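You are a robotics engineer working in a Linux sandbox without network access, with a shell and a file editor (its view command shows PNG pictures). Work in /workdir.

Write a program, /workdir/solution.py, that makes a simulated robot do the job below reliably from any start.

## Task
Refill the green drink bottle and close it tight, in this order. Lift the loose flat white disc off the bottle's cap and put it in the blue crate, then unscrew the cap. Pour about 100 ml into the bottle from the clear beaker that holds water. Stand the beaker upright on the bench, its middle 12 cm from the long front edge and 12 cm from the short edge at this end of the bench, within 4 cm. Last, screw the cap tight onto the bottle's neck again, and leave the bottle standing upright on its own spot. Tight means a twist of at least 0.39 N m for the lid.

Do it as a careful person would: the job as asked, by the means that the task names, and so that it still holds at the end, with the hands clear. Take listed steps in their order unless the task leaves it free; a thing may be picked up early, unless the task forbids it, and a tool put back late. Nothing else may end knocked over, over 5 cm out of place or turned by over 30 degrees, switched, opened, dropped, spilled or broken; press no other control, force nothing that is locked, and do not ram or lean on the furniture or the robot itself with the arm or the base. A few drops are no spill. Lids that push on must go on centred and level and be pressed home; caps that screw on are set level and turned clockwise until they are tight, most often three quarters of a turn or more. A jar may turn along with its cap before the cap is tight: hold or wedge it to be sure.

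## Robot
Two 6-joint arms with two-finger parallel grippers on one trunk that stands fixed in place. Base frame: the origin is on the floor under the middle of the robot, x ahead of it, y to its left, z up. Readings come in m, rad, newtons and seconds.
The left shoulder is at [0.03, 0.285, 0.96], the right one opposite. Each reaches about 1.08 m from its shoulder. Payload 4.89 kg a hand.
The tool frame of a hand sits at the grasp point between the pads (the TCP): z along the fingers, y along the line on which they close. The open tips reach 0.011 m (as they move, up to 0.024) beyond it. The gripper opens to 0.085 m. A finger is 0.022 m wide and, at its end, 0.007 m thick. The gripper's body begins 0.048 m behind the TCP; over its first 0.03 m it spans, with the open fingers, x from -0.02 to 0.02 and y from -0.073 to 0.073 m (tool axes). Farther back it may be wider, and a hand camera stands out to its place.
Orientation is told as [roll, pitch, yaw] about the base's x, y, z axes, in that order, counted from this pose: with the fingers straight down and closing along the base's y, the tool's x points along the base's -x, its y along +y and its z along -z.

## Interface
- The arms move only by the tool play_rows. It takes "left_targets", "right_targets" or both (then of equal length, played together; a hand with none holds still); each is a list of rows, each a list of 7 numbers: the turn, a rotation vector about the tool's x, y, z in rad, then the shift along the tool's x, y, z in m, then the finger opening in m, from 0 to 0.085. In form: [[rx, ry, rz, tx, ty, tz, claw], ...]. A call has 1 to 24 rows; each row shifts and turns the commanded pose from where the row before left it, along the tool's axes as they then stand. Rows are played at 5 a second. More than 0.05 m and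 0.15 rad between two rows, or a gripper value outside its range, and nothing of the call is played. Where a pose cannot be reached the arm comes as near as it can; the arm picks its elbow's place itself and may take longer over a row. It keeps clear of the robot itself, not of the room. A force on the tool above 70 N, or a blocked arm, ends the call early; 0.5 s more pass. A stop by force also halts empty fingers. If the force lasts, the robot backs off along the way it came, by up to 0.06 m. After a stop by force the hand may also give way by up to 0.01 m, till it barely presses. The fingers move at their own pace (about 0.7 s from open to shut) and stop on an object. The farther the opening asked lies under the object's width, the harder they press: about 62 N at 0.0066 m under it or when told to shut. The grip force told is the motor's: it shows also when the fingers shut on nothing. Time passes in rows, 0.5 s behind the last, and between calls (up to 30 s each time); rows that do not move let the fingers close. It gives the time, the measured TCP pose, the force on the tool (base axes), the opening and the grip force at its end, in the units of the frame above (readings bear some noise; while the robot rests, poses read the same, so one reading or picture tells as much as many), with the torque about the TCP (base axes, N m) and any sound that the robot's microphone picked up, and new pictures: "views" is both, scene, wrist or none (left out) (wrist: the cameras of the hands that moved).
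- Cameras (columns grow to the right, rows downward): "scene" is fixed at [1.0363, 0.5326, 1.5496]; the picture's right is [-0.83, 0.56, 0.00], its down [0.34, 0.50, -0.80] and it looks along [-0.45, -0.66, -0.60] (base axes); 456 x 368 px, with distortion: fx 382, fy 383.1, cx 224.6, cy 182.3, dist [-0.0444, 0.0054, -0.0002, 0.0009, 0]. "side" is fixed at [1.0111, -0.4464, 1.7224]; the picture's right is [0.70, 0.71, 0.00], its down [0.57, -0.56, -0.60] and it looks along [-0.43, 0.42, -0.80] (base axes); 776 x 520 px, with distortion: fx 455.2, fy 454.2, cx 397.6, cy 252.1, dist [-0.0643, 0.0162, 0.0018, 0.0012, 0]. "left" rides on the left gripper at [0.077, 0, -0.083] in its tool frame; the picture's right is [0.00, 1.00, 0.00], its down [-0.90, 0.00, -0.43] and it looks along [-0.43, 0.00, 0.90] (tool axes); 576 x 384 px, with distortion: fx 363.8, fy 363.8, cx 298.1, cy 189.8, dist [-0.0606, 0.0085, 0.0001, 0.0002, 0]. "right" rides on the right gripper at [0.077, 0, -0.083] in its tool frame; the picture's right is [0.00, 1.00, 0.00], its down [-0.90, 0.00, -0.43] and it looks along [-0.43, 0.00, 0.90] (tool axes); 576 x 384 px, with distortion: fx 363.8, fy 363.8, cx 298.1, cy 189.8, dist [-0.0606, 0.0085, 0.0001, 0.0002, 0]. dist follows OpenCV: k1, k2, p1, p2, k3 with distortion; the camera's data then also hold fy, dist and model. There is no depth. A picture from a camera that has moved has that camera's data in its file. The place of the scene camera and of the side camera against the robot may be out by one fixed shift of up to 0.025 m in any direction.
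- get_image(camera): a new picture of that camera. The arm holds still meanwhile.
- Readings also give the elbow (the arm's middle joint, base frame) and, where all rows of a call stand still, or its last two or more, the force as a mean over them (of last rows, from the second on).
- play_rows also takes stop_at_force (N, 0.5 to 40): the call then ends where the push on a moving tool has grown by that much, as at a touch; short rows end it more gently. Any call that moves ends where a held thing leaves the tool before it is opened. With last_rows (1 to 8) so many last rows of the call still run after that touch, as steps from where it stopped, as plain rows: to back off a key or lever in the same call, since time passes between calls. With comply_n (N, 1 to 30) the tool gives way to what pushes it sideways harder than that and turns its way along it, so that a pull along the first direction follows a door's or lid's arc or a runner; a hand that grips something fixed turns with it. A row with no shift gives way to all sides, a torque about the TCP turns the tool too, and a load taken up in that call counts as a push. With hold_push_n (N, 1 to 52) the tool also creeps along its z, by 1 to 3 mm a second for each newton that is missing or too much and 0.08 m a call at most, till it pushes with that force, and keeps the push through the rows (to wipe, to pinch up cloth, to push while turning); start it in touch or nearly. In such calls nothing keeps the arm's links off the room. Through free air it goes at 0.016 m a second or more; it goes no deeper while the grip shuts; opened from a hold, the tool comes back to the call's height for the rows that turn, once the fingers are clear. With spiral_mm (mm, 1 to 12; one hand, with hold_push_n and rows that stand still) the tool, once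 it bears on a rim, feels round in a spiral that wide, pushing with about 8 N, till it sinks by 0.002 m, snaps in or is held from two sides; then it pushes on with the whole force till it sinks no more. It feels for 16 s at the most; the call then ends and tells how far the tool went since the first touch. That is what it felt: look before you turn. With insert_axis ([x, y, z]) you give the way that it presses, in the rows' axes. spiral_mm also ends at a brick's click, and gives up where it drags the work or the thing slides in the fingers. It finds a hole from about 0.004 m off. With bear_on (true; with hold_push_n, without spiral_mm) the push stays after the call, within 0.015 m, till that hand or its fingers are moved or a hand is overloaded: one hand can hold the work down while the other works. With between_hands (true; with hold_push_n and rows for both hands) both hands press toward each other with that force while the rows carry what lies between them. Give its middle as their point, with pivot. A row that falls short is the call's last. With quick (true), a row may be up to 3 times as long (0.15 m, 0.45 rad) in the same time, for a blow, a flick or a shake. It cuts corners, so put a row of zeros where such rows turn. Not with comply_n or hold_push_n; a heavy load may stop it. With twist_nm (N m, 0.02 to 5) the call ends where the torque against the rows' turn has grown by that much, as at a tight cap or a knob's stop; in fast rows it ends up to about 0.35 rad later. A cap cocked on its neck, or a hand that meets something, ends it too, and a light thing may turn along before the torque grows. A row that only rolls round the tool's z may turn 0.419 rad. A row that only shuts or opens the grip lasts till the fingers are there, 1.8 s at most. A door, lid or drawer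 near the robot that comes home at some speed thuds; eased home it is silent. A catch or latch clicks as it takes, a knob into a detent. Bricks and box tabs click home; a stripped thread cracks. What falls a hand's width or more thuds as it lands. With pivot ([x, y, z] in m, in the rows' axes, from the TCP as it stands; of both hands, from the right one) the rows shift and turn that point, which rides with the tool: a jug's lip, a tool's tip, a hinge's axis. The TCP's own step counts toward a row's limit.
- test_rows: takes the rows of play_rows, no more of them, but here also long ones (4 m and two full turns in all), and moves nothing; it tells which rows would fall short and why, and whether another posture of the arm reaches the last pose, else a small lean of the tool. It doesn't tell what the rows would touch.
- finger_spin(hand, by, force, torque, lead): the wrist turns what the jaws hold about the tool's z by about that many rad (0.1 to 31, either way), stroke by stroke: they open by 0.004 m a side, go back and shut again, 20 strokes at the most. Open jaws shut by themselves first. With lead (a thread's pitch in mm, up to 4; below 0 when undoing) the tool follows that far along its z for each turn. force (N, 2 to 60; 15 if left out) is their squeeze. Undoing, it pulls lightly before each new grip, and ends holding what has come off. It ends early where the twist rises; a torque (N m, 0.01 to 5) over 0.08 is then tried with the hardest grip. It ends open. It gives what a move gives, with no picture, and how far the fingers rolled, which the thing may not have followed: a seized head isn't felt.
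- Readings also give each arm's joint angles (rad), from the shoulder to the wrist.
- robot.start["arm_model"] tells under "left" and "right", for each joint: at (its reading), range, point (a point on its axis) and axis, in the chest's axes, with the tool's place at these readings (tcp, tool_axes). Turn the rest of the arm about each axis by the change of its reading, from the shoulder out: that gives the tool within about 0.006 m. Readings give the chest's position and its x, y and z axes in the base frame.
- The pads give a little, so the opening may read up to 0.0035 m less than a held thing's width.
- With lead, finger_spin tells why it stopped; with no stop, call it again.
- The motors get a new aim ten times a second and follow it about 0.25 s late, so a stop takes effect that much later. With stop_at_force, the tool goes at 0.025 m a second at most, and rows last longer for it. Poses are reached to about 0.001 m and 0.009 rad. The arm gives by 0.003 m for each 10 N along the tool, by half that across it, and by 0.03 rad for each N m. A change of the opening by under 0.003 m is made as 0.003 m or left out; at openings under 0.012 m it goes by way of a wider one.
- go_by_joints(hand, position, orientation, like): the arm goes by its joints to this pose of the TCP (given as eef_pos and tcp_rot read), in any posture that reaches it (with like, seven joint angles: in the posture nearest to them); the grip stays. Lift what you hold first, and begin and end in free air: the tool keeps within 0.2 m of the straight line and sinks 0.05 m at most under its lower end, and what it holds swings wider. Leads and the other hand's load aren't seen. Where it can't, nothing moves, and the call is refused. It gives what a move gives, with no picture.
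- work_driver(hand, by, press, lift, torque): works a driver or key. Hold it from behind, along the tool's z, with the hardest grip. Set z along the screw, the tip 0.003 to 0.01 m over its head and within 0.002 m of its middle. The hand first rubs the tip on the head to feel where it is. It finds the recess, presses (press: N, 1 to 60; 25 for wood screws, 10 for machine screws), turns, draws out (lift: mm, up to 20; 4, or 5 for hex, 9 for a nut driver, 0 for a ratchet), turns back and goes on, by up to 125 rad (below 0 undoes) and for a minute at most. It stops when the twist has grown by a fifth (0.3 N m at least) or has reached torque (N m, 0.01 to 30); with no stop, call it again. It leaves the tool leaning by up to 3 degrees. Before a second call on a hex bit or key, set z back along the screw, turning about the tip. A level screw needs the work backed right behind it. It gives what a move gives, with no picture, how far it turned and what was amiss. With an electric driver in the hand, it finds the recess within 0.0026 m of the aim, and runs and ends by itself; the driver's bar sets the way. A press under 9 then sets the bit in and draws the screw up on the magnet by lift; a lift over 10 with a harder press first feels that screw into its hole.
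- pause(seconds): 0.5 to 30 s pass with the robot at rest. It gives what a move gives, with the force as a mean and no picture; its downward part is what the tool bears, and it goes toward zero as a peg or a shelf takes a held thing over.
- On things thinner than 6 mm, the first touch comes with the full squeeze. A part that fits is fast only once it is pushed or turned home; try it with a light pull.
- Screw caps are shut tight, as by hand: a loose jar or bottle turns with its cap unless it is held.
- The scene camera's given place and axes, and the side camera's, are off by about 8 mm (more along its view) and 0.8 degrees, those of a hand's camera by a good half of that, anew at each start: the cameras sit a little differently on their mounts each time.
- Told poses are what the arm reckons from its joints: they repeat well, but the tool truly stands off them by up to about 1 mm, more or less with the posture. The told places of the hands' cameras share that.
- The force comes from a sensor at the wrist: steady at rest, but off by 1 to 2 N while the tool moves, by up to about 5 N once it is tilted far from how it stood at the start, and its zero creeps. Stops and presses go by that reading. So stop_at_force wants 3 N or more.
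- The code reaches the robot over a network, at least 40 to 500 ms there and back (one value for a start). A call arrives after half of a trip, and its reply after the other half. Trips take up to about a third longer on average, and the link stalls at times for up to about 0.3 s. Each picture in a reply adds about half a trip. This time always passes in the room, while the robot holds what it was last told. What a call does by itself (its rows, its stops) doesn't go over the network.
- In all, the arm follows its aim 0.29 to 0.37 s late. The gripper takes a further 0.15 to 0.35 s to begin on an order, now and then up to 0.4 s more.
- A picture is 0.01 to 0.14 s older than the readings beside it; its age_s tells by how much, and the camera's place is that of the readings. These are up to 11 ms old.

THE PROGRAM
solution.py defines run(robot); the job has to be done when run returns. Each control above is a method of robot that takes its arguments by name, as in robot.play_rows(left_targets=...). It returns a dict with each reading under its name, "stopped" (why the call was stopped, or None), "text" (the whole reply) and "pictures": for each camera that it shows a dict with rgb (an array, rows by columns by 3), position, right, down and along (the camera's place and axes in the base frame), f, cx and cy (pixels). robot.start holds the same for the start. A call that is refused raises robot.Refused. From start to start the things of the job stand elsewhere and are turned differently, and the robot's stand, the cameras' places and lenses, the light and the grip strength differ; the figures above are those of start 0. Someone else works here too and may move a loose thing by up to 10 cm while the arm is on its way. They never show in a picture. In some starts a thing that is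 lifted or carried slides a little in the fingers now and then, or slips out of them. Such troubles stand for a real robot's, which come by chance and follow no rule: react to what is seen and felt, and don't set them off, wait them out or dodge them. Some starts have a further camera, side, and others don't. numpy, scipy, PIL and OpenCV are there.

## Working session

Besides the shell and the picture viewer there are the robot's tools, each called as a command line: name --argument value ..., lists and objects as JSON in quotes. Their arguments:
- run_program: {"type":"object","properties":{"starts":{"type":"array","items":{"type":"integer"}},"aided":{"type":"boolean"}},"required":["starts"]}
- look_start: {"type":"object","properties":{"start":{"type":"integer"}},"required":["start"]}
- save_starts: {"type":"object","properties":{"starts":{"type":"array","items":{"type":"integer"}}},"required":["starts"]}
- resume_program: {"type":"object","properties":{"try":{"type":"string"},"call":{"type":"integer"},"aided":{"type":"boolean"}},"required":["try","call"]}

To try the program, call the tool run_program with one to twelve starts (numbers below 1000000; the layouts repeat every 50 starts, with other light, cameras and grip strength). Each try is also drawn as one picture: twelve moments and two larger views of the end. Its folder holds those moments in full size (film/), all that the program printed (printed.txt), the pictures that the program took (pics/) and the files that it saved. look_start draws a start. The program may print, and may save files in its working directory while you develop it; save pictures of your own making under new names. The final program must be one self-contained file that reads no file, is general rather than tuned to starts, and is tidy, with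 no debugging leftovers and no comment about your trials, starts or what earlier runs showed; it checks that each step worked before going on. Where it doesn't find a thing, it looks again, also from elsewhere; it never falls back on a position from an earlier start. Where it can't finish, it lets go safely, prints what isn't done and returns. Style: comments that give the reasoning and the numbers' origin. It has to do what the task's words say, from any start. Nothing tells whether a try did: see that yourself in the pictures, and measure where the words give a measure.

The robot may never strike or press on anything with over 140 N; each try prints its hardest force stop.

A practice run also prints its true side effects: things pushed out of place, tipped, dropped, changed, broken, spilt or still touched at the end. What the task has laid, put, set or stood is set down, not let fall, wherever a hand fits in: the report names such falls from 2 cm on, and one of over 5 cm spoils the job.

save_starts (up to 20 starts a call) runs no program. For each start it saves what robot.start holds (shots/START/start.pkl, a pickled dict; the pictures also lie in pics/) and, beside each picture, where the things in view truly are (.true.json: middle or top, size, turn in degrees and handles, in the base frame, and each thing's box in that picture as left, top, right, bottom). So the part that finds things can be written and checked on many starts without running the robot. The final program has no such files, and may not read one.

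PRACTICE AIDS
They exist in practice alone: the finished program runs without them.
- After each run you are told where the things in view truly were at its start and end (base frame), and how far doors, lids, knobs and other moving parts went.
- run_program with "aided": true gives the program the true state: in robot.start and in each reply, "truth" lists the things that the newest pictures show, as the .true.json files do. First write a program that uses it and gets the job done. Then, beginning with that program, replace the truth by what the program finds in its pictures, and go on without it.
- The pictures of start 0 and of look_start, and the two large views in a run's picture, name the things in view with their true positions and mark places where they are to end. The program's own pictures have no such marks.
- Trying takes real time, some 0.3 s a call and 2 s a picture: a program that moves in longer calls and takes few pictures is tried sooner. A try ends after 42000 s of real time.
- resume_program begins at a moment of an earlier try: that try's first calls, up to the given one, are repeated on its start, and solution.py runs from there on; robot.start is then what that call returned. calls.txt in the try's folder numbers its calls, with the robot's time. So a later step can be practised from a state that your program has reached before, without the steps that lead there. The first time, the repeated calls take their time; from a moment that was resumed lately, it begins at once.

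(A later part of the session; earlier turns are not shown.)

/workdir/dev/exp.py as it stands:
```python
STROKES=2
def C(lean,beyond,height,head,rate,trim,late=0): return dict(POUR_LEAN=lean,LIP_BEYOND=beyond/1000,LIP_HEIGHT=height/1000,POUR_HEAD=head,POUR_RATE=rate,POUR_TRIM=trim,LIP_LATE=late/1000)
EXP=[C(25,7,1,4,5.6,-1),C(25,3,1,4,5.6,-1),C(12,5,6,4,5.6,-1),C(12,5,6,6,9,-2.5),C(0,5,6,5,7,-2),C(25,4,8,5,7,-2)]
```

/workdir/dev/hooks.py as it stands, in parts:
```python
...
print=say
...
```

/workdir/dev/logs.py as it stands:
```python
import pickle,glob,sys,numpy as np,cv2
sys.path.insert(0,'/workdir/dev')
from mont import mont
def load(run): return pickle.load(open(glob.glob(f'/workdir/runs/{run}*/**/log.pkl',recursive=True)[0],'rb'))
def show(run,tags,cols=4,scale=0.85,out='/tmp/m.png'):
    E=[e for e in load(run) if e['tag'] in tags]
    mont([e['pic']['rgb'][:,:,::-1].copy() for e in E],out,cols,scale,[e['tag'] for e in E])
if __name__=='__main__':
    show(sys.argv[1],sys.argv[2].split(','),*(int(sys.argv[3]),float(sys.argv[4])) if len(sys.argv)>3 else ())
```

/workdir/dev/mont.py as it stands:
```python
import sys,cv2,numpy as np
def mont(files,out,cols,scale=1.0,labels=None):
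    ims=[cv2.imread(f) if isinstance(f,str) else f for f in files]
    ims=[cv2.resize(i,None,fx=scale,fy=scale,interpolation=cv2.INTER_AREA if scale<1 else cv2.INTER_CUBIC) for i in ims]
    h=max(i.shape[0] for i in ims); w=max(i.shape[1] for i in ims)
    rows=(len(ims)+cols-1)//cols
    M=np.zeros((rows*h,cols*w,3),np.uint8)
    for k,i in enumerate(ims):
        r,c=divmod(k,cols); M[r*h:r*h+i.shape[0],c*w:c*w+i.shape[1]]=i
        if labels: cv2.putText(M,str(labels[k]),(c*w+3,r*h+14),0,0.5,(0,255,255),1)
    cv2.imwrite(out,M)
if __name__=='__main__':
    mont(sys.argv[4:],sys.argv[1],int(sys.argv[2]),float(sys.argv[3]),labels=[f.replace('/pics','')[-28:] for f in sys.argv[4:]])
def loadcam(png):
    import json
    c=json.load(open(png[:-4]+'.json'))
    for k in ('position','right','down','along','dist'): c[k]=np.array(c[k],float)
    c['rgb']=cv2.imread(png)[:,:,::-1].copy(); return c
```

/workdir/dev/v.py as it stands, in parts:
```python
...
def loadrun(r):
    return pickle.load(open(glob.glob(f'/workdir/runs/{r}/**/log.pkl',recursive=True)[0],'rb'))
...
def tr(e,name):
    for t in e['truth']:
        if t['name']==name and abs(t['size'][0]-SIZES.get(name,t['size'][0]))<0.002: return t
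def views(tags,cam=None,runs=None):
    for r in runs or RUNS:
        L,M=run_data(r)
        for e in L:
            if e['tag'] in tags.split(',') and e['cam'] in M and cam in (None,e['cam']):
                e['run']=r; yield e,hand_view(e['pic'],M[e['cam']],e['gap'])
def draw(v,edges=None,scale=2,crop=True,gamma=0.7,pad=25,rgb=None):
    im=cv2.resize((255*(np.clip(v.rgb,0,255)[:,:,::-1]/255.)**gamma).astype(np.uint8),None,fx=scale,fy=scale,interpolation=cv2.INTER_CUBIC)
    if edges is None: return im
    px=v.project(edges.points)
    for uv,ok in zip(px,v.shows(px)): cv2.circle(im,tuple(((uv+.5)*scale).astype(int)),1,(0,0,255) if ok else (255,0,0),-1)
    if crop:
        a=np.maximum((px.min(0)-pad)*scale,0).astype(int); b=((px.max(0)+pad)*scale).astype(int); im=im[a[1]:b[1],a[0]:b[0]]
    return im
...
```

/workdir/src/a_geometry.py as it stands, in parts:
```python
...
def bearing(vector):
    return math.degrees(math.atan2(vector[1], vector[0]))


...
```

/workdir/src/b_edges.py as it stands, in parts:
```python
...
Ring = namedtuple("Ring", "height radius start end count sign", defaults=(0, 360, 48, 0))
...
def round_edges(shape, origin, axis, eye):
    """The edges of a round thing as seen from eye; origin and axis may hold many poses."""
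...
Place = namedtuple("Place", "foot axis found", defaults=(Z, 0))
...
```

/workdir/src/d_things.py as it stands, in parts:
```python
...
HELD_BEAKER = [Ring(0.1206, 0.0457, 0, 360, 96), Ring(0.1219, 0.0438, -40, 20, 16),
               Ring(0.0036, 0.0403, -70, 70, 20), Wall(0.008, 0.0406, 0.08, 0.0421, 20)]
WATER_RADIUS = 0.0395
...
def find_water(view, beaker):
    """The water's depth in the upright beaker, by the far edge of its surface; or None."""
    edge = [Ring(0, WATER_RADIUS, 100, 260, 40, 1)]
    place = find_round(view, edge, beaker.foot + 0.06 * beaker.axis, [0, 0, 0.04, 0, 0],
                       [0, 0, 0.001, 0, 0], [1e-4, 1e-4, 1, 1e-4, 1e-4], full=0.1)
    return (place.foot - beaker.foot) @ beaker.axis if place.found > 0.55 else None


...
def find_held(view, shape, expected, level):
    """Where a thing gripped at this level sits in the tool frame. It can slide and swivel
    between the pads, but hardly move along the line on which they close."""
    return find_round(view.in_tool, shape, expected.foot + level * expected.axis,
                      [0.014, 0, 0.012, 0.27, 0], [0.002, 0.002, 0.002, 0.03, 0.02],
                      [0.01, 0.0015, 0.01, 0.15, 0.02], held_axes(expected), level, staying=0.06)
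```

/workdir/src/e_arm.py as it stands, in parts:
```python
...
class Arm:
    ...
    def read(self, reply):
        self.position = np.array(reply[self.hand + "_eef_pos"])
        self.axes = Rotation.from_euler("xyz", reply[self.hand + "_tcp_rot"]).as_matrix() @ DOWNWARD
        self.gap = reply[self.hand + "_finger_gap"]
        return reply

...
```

```bash
cd /workdir; for s in 4 11 15 17 18 20 21; do grep -E 'weights' runs/023_start$s/log.txt | cut -c1-200; done; python3 - <<'E'
exec(open('/workdir/dev/v.py').read())
for s in (9,13,14,16,4):
    L=loadrun(f'023_start{s}'); print(s,[(e['tag'],e['p'].round(2).tolist(),round(bearing(e['R'][:,1])-90)) for e in L if e['cam']=='left' and 'p' in e][-3:])
E
grep -E "spin|find" runs/023_start9/log.txt | tail -3 | cut -c1-220; grep -E "find pick_beaker|Trying" runs/023_start18/log.txt | cut -c1-200; tail -8 runs/023_start22/log.txt | cut -c1-200
```

```text
 226.7    weights [[-46.0, -46.0, -43.0], [229.0, 228.0, 226.0]] [[61.0, 56.0, 57.0], [152.0, 152.0, 152.0]]
 249.0    weights [[63.0, 67.0, 68.0], [144.0, 142.0, 141.0]] [[155.0, 151.0, 151.0], [97.0, 95.0, 96.0]]
 216.6    weights [[221.0, 221.0, 223.0], [348.0, 346.0, 346.0]] [[340.0, 338.0, 338.0], [248.0, 247.0, 250.0]]
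 236.7    weights [[337.0, 336.0, 339.0], [298.0, 298.0, 299.0]] [[428.0, 430.0, 431.0], [119.0, 117.0, 117.0]]
 257.7    weights [[101.0, 104.0, 106.0], [169.0, 167.0, 167.0]] [[166.0, 170.0, 172.0], [144.0, 141.0, 140.0]]
 281.8    weights [[170.0, 169.0, 166.0], [198.0, 195.0, 198.0]] [[163.0, 166.0, 163.0], [135.0, 135.0, 137.0]]
 256.7    weights [[92.0, 93.0, 95.0], [363.0, 361.0, 357.0]] [[191.0, 191.0, 196.0], [255.0, 254.0, 254.0]]
 282.4    weights [[198.0, 203.0, 206.0], [264.0, 266.0, 271.0]] [[303.0, 304.0, 303.0], [200.0, 203.0, 204.0]]
 264.1    weights [[-124.0, -126.0, -129.0], [436.0, 439.0, 441.0]] [[-28.0, -27.0, -29.0], [334.0, 331.0, 330.0]]
 286.2    weights [[-19.0, -16.0, -19.0], [403.0, 404.0, 404.0]] [[84.0, 84.0, 83.0], [258.0, 259.0, 257.0]]
 217.9    weights [[55.0, 55.0, 53.0], [300.0, 298.0, 298.0]] [[157.0, 157.0, 159.0], [170.0, 170.0, 174.0]]
 245.4    weights [[163.0, 167.0, 167.0], [202.0, 204.0, 204.0]] [[278.0, 280.0, 282.0], [88.0, 91.0, 90.0]]
 226.3    weights [[549.0, 548.0, 548.0], [306.0, 305.0, 304.0]] [[624.0, 621.0, 623.0], [202.0, 207.0, 210.0]]
 248.8    weights [[621.0, 627.0, 626.0], [213.0, 213.0, 209.0]] [[717.0, 717.0, 716.0], [124.0, 126.0, 126.0]]
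9 [('survey', [0.55, 0.14, 1.21], 0), ('survey/locate_beaker', [0.55, 0.14, 1.21], 0), ('unscrew', [0.58, 0.1, 1.21], -60)]
13 [('survey', [0.55, 0.14, 1.21], 0), ('survey/locate_beaker', [0.55, 0.14, 1.21], 0), ('unscrew', [0.58, 0.1, 1.21], -60)]
14 [('survey/locate_beaker', [0.55, 0.14, 1.21], 0), ('survey/locate_beaker', [0.47, 0.22, 1.21], 0), ('unscrew', [0.58, 0.1, 1.21], -60)]
16 [('survey', [0.47, 0.22, 1.21], 0), ('survey/locate_beaker', [0.55, 0.14, 1.21], 0), ('unscrew', [0.58, 0.1, 1.21], -60)]
4 [('pour', [0.68, -0.02, 1.21], 40), ('pour/stroke', [0.62, 0.05, 1.22], 40), ('pour/stroke', [0.62, 0.05, 1.23], 40)]
  85.0    find unscrew CAP_TOP [ 0.6 -1.  -0.8] 0.9
 123.8    unscrew/<genexpr>/spin finger_spin {'hand': 'left', 'by': -12, 'force': 40, 'lead': -4} it has come off its thread and is still held p [ 581.   100.1 1169.7] F [0.1, 0.1, -1.6] M -0.01 -6.475
 160.4    find let_go/stand_bottle LABEL [-1.  -1.7  0.2] 0.95
 182.3 Trying again: the water isn't seen in the beaker.
  88.2    find pick_bottle BOTTLE None 0.49
  90.8    find pick_bottle BOTTLE None 0.48
  90.8 Stopped: the bottle is nowhere to be seen.
  90.8 Not done: unscrew the cap; pour the water; stand the beaker at its goal; screw the cap tight; stand the bottle on its spot.
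 104.9    held let_go/stand_bottle bottle True 0.56 moved [-4.4  0.  -1.1] [ 1.8 -0.6  7.4] err [-0.3  0.7 -1.5] tilt 7.7 6
 107.8    held let_go/stand_bottle bottle True 0.53 moved [-0.3  0.8  0.2] [ 0.  -0.5  0.1] err [ 0.3 -1.1 -2. ] tilt 0.8 1
 113.0    let_go/stand_bottle play_rows {'stop_at_force': 4} stopped in row 8 (right hand): the force on the tool changed p [956.6 -16.  926.3] F [-1.7, -1.1, -1.1] M 0.06 
 118.4    find let_go/stand_bottle LABEL [0.5 0.7 0.6] 0.92
```

View /workdir/runs/023_start13/film.png

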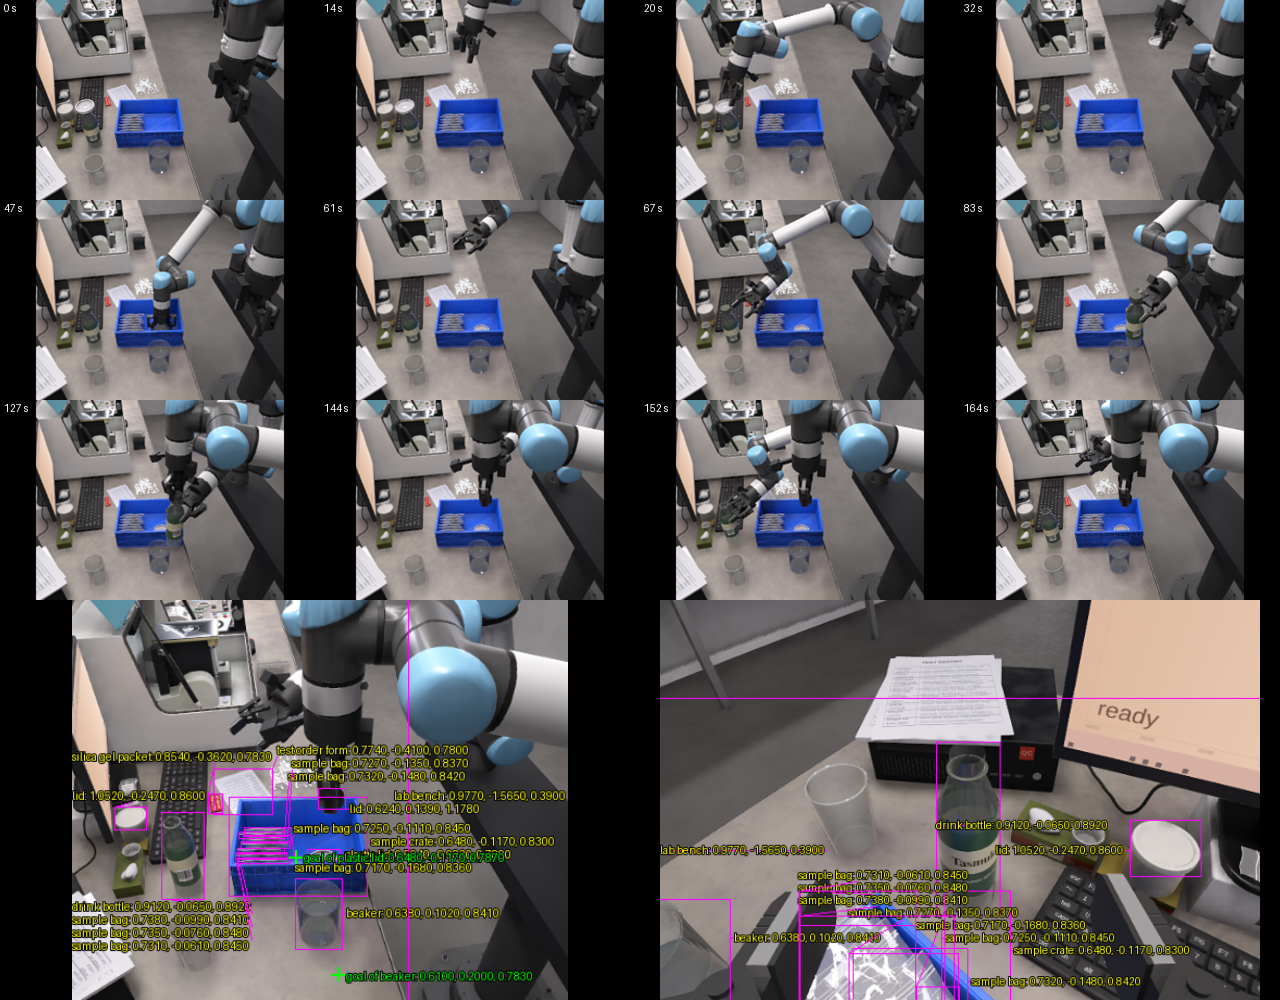

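```bash
cd /workdir && cat > /tmp/t8.py <<'E'
exec(open('/workdir/dev/v.py').read())
ims=[]
for r,got in (('023_start4',103),('023_start11',117),('021_start9',112),('023_start15',66),('023_start21',74),('023_start17',99),('023_start18',99),('023_start20',103)):
    E=[(e,v) for e,v in views('pour/pick_beaker','left',[r]) if e['load']=='beaker']
    for e,v in E[-1:]:
        held=find_held(v,HELD_BEAKER,Place(*e['held']),0.11); B=Place(e['p']+e['R']@held.foot,e['R']@held.axis); d=find_water(v,B); t=tr(e,'beaker')
        print(r,got,len(E),round(held.found,2),'depth',round(d*1000,1),'foot err',(B.foot+.061*B.axis-t['centre'])*1000,np.degrees(B.axis[:2]),t['tilt'])
        ed=round_edges([Ring(d,WATER_RADIUS,0,360,40),Ring(.004,.0403,0,360,30)],B.foot,B.axis,v.position)
        im=draw(v,ed,scale=2,pad=14,gamma=1); cv2.putText(im,f'{r[4:]} {got}',(3,16),0,.6,(0,255,255),2); ims.append(im)
mont(ims,'/tmp/m.png',4,1)
E
python3 /tmp/t8.py
```

```text
023_start4 103 1 0.87 depth 73.2 foot err [-0.17  0.59 -0.55] [-0.24 -0.03] 0
023_start11 117 1 0.77 depth 66.7 foot err [-0.03  0.89 -0.19] [ 0.32 -0.67] 0
021_start9 112 1 0.74 depth 67.5 foot err [-0.6  -0.58 -0.52] [-0.11 -0.2 ] 0
023_start15 66 1 0.77 depth 74.2 foot err [-0.27  0.17 -0.7 ] [-0.22 -0.36] 0
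023_start21 74 1 0.82 depth 56.9 foot err [ 0.53  0.38 -0.2 ] [-0.28 -0.41] 0
023_start17 99 1 0.83 depth 66.8 foot err [-0.95 -0.22 -0.31] [-0.08  0.1 ] 0
023_start18 99 2 0.82 depth 71.5 foot err [ 0.2   0.11 -0.86] [-0.3  -0.34] 0
023_start20 103 1 0.78 depth 57.9 foot err [ 0.48 -0.33 -0.06] [ 0.05 -0.45] 0
```

View /tmp/m.png

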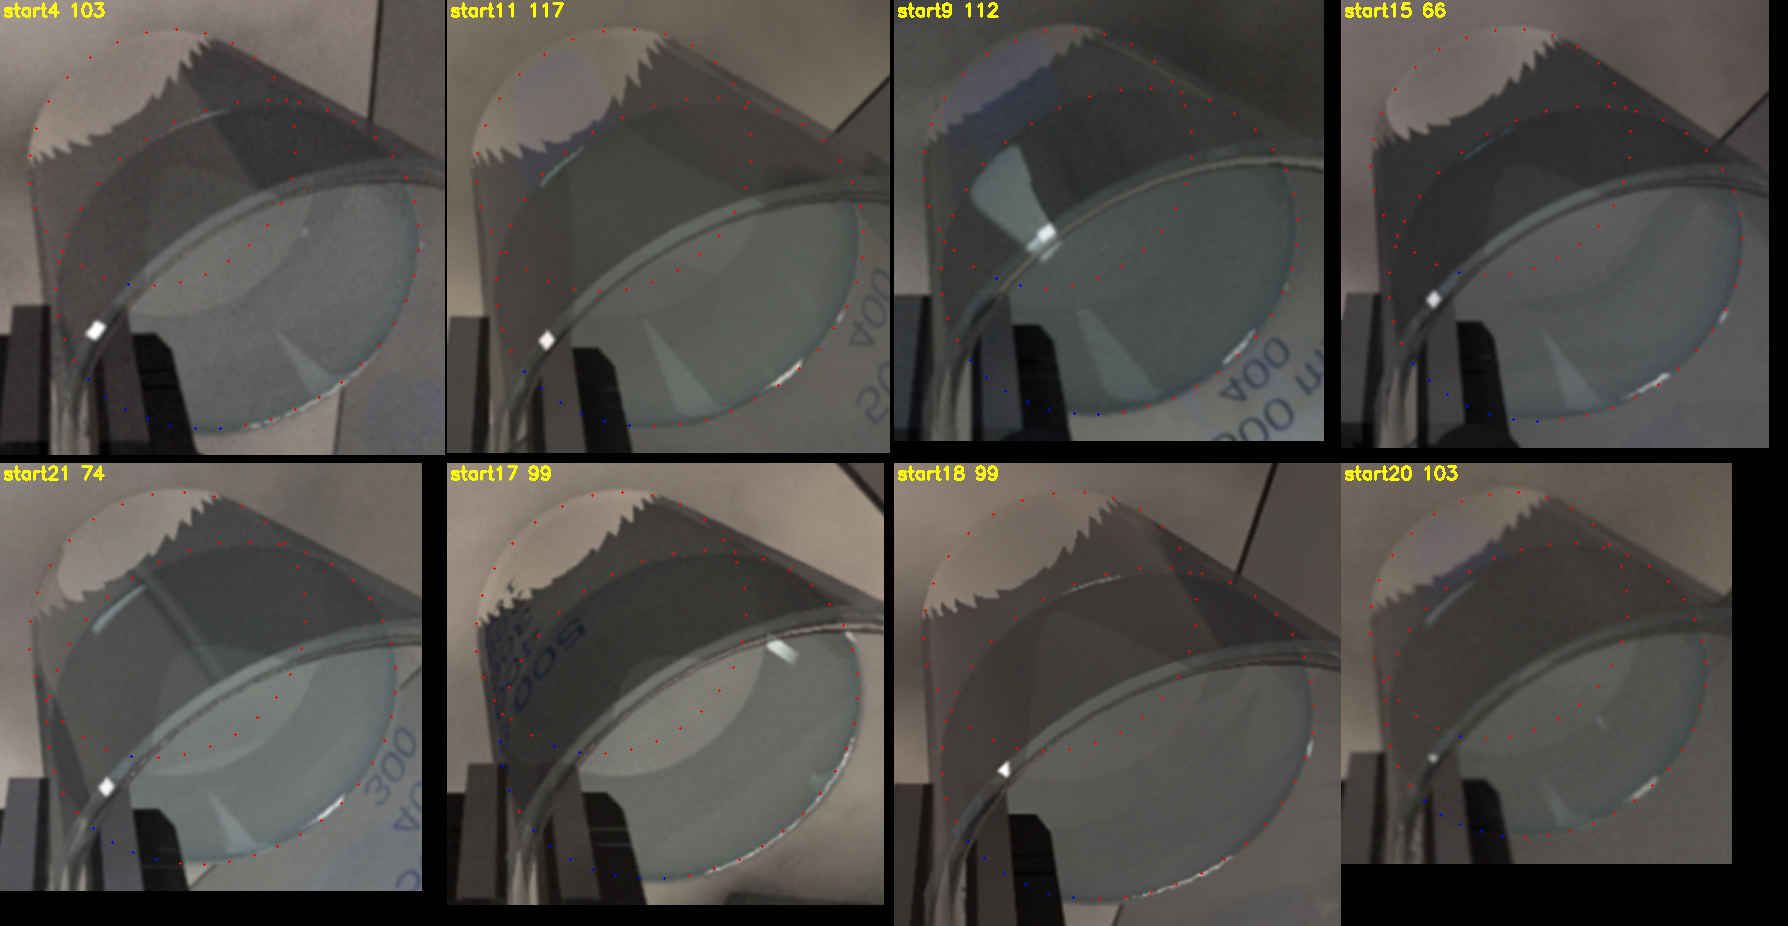

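```bash
cd /workdir && ls -la . src dev && cat build.sh && wc -l src/*.py && cat src/a_geometry.py src/e_arm.py
```

```text
.:
total 100
drwxr-xr-x  8 agent agent  4096 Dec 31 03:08 .
drwxr-xr-x 22 root  root   4096 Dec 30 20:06 ..
-rwxr-xr-x  1 agent agent   327 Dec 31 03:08 build.sh
drwxr-xr-x  2 agent agent  4096 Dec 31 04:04 dev
drwxr-xr-x  2 agent agent  4096 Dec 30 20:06 pics
drwxr-xr-x 64 agent agent  4096 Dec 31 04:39 runs
drwxr-xr-x 62 agent agent  4096 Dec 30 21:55 shots
-rw-r--r--  1 agent agent 65504 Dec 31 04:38 solution.py
drwxr-xr-x  2 agent agent  4096 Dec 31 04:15 src
drwxr-xr-x  3 agent agent  4096 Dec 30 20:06 start0

dev:
total 96
drwxr-xr-x 2 agent agent  4096 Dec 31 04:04 .
drwxr-xr-x 8 agent agent  4096 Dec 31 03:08 ..
-rw-r--r-- 1 agent agent  2890 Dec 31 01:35 base.py
-rw-r--r-- 1 agent agent 14540 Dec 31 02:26 collect.py
-rw-r--r-- 1 agent agent   312 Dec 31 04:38 exp.py
-rw-r--r-- 1 agent agent  2013 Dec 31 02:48 fing2.py
-rw-r--r-- 1 agent agent  4426 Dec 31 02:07 fingerfit.py
-rw-r--r-- 1 agent agent   574 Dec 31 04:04 heldb.py
-rw-r--r-- 1 agent agent  5563 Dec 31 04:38 hooks.py
-rw-r--r-- 1 agent agent   757 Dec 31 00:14 lipview.py
-rw-r--r-- 1 agent agent   532 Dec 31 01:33 lipview2.py
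-rw-r--r-- 1 agent agent   538 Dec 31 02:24 logs.py
-rw-r--r-- 1 agent agent   983 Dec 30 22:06 mont.py
-rw-r--r-- 1 agent agent  2194 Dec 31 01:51 obs.py
-rw-r--r-- 1 agent agent  4231 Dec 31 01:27 pourx.py
-rw-r--r-- 1 agent agent  5752 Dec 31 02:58 v.py
-rw-r--r-- 1 agent agent  2878 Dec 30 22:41 xarm.py

src:
total 80
drwxr-xr-x 2 agent agent  4096 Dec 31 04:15 .
drwxr-xr-x 8 agent agent  4096 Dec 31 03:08 ..
-rw-r--r-- 1 agent agent  1155 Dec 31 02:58 a_geometry.py
-rw-r--r-- 1 agent agent 11909 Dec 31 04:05 b_edges.py
-rw-r--r-- 1 agent agent  3201 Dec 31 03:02 c_camera.py
-rw-r--r-- 1 agent agent  8588 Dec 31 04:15 d_things.py
-rw-r--r-- 1 agent agent  7149 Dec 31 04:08 e_arm.py
-rw-r--r-- 1 agent agent  1614 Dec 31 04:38 f_pour.py
-rw-r--r-- 1 agent agent 26013 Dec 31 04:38 g_job.py
#!/bin/sh
# ./build.sh            the final program;   ./build.sh dev   with the development hooks
cd /workdir; cat src/*.py > solution.py
if [ "$1" = dev ]; then cat dev/hooks.py dev/exp.py >> solution.py; rm -rf /tmp/expids; mkdir -m 777 /tmp/expids; fi
python3 -c "import ast;ast.parse(open('/workdir/solution.py').read())"
   42 src/a_geometry.py
  231 src/b_edges.py
   58 src/c_camera.py
  160 src/d_things.py
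  159 src/e_arm.py
   35 src/f_pour.py
  537 src/g_job.py
 1222 total
import copy
import math
from collections import namedtuple

import cv2
import numpy as np
from scipy.optimize import least_squares, minimize
from scipy.spatial.transform import Rotation

X, Y, Z = np.eye(3)
DOWNWARD = np.diag([-1.0, 1.0, -1.0])  # the tool's axes at roll = pitch = yaw = 0


def turn(vector):
    return cv2.Rodrigues(np.asarray(vector, float))[0]


def turn_vector(axes):
    return Rotation.from_matrix(axes).as_rotvec()


def unit(vector):
    return vector / np.linalg.norm(vector, axis=-1, keepdims=True)


def heading(degrees):
    return np.array([math.cos(math.radians(degrees)), math.sin(math.radians(degrees)), 0.0])


def bearing(vector):
    return math.degrees(math.atan2(vector[1], vector[0]))


def at_height(point, height):
    return np.array([point[0], point[1], height])


def tool_axes(yaw, dip, camera_up=False):
    """Fingers along the heading yaw, dip degrees under the level, closing sideways."""
    along = heading(yaw) * math.cos(math.radians(dip)) - Z * math.sin(math.radians(dip))
    across = heading(yaw - 90 if camera_up else yaw + 90)
    return np.column_stack([np.cross(across, along), across, along])


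# ---------------------------------------------------------------------------------------------
# Arms
# ---------------------------------------------------------------------------------------------

OPEN = 0.085


class Failure(Exception):
    """A step has failed for good."""


class Setback(Failure):
    """A thing has moved, slipped or not been seen; the step may be tried again."""


def aiming(target, yaw, dip, distance, camera_up=False):
    """The tool's pose at which its camera looks at target from this distance."""
    axes = tool_axes(yaw, dip, camera_up)
    return target - axes @ (CAMERA_AT + distance * CAMERA_AXES[:, 2]), axes


class Arm:
    def __init__(self, robot, hand):
        self.robot, self.hand, self.opening = robot, hand, OPEN
        self.read(robot.start)
        self.mount = find_mount(robot.start["pictures"][hand])
        self.load = None  # the name of what the hand holds
        self.held = None  # and its place in the tool frame

    def read(self, reply):
        self.position = np.array(reply[self.hand + "_eef_pos"])
        self.axes = Rotation.from_euler("xyz", reply[self.hand + "_tcp_rot"]).as_matrix() @ DOWNWARD
        self.gap = reply[self.hand + "_finger_gap"]
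        return reply

    def look(self):
        picture = self.robot.get_image(camera=self.hand)["pictures"][self.hand]
        if self.mount is None and self.opening == OPEN:
            self.mount = find_mount(picture)
        return hand_view(picture, self.mount or (CAMERA_AT, CAMERA_AXES), self.gap)

    def rows(self, poses):
        rows, (position, axes) = [], (self.position, self.axes)
        for next_position, next_axes in poses:
            rows.append([*turn_vector(axes.T @ next_axes).tolist(),
                         *((next_position - position) @ axes).tolist(), self.opening])
            position, axes = next_position, next_axes
        return rows

    def reaches(self, *poses):
        reply = self.robot.test_rows(**{self.hand + "_targets": self.rows(poses)})
        return "every row is in reach" in reply["text"]

    def play(self, rows, **options):
        """Plays rows; true if the touch or twist asked for in the options has ended them."""
        reply = self.robot.play_rows(**{self.hand + "_targets": rows}, views="none", **options)
        reason = self.read(reply)["stopped"]
        if reason and "left the tool" in reason:
            load, self.load = self.load, None
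            raise Setback(f"the {load} has slipped out of the fingers")
        if reason and not options:
            raise Setback(f"the {self.hand} arm was stopped: {reason}")
        return bool(reason)

    def move(self, position=None, axes=None, step=0.045, swing=0.14, **options):
        """A straight move with soft ends; step (m) and swing (rad) bound a row. True at a touch."""
        position = self.position if position is None else np.array(position, float)
        axes = self.axes if axes is None else axes

        def way(share=1):
            shift = share * (position - self.position)
            rotation = share * turn_vector(self.axes.T @ axes)
            count = max(np.linalg.norm(shift) / step, np.linalg.norm(rotation) / swing, 1)
            return shift, rotation, math.ceil(count)

        for calls_left in range(math.ceil(way()[2] / 18), 0, -1):
            shift, rotation, count = way(1 / calls_left)
            if count > 22:
                break
            shares = np.cumsum(np.convolve(np.ones(count), np.ones(min(count, 3))))
            if self.play(self.rows([(self.position + share * shift, self.axes @ turn(share * rotation))
                                    for share in shares / shares[-1]]), **options):
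                return True
        if np.linalg.norm(position - self.position) > 0.025:
            raise Setback(f"the {self.hand} arm can't reach {position.round(2)}")
        return False

    def place(self, position, axes, **pace):
        """A move, and a correction for what a loaded arm falls short by."""
        self.move(position, axes, **pace)
        if np.linalg.norm(position - self.position) > 0.0007:
            self.move(position, axes, **pace)

    def rise(self, height):
        """Upward; a far-stretched arm draws in on the way by as much as it must."""
        if self.position[2] < height:
            goals = [at_height(self.position, height) - draw * X for draw in (0, 0.04, 0.08, 0.15)]
            self.move(next((goal for goal in goals if self.reaches((goal, self.axes))), goals[-1]),
                      step=0.03)

    def feel(self, position, force=8):
        """A slow move that ends at a touch; true if there was one."""
        return self.move(position, step=0.005, stop_at_force=force)

    def grip(self, opening):
        self.opening = opening
        self.play(self.rows([(self.position, self.axes)] * 2))

    def take(self, load, foot, opening, widths):
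        """Shuts on the upright thing at foot, and checks that the gap lies between the widths."""
        self.grip(opening)
        if not widths[0] < self.gap < widths[1]:
            raise Setback(f"the fingers have missed the {load}")
        self.load = load
        self.held = Place((foot - self.position) @ self.axes, Z @ self.axes)

    def release(self, opening):
        self.load = None
        self.grip(opening)

    def measure(self, shape, level):
        """Looks how the load sits in the fingers now; true if it was seen."""
        for lift in (0, 0.02, 0.02):  # another place gives another background
            if lift:
                self.move(self.position + lift * Z, step=0.01)
            place = find_held(self.look(), shape, self.held, level)
            if place.found > 0.5:
                self.held = place
                return True
        return False

    def settle(self, pose, shape, level, **pace):
        """Goes to pose(), which depends on how the load sits. A load may slide as it is carried,
        so it is measured there, until no more correction is needed."""
        for _ in range(5):
            self.place(*pose(), **pace)
            if not self.measure(shape, level):
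                raise Failure(f"the {self.load} isn't seen in the fingers")
            position, axes = pose()
            if (np.linalg.norm(position - self.position) < 0.002
                    and np.linalg.norm(turn_vector(self.axes.T @ axes)) < 0.02):
                return

    def load_at(self, level):
        """The point on the load's axis at this level above its foot."""
        return self.position + self.axes @ (self.held.foot + level * self.held.axis)

    def carrying(self, level, point, axes, axis=Z):
        """The pose, close to axes, that brings the load's point at this level to point and sets
        the load's axis along axis."""
        now = axes @ self.held.axis
        axes = turn(unit(np.cross(now, axis) + 1e-12) * math.acos(min(now @ axis, 1))) @ axes
        return point - axes @ (self.held.foot + level * self.held.axis), axes

    def weight(self):
        """The downward force on the hand."""
        return -self.read(self.robot.pause(seconds=1.5))[self.hand + "_mean force"][2]
```

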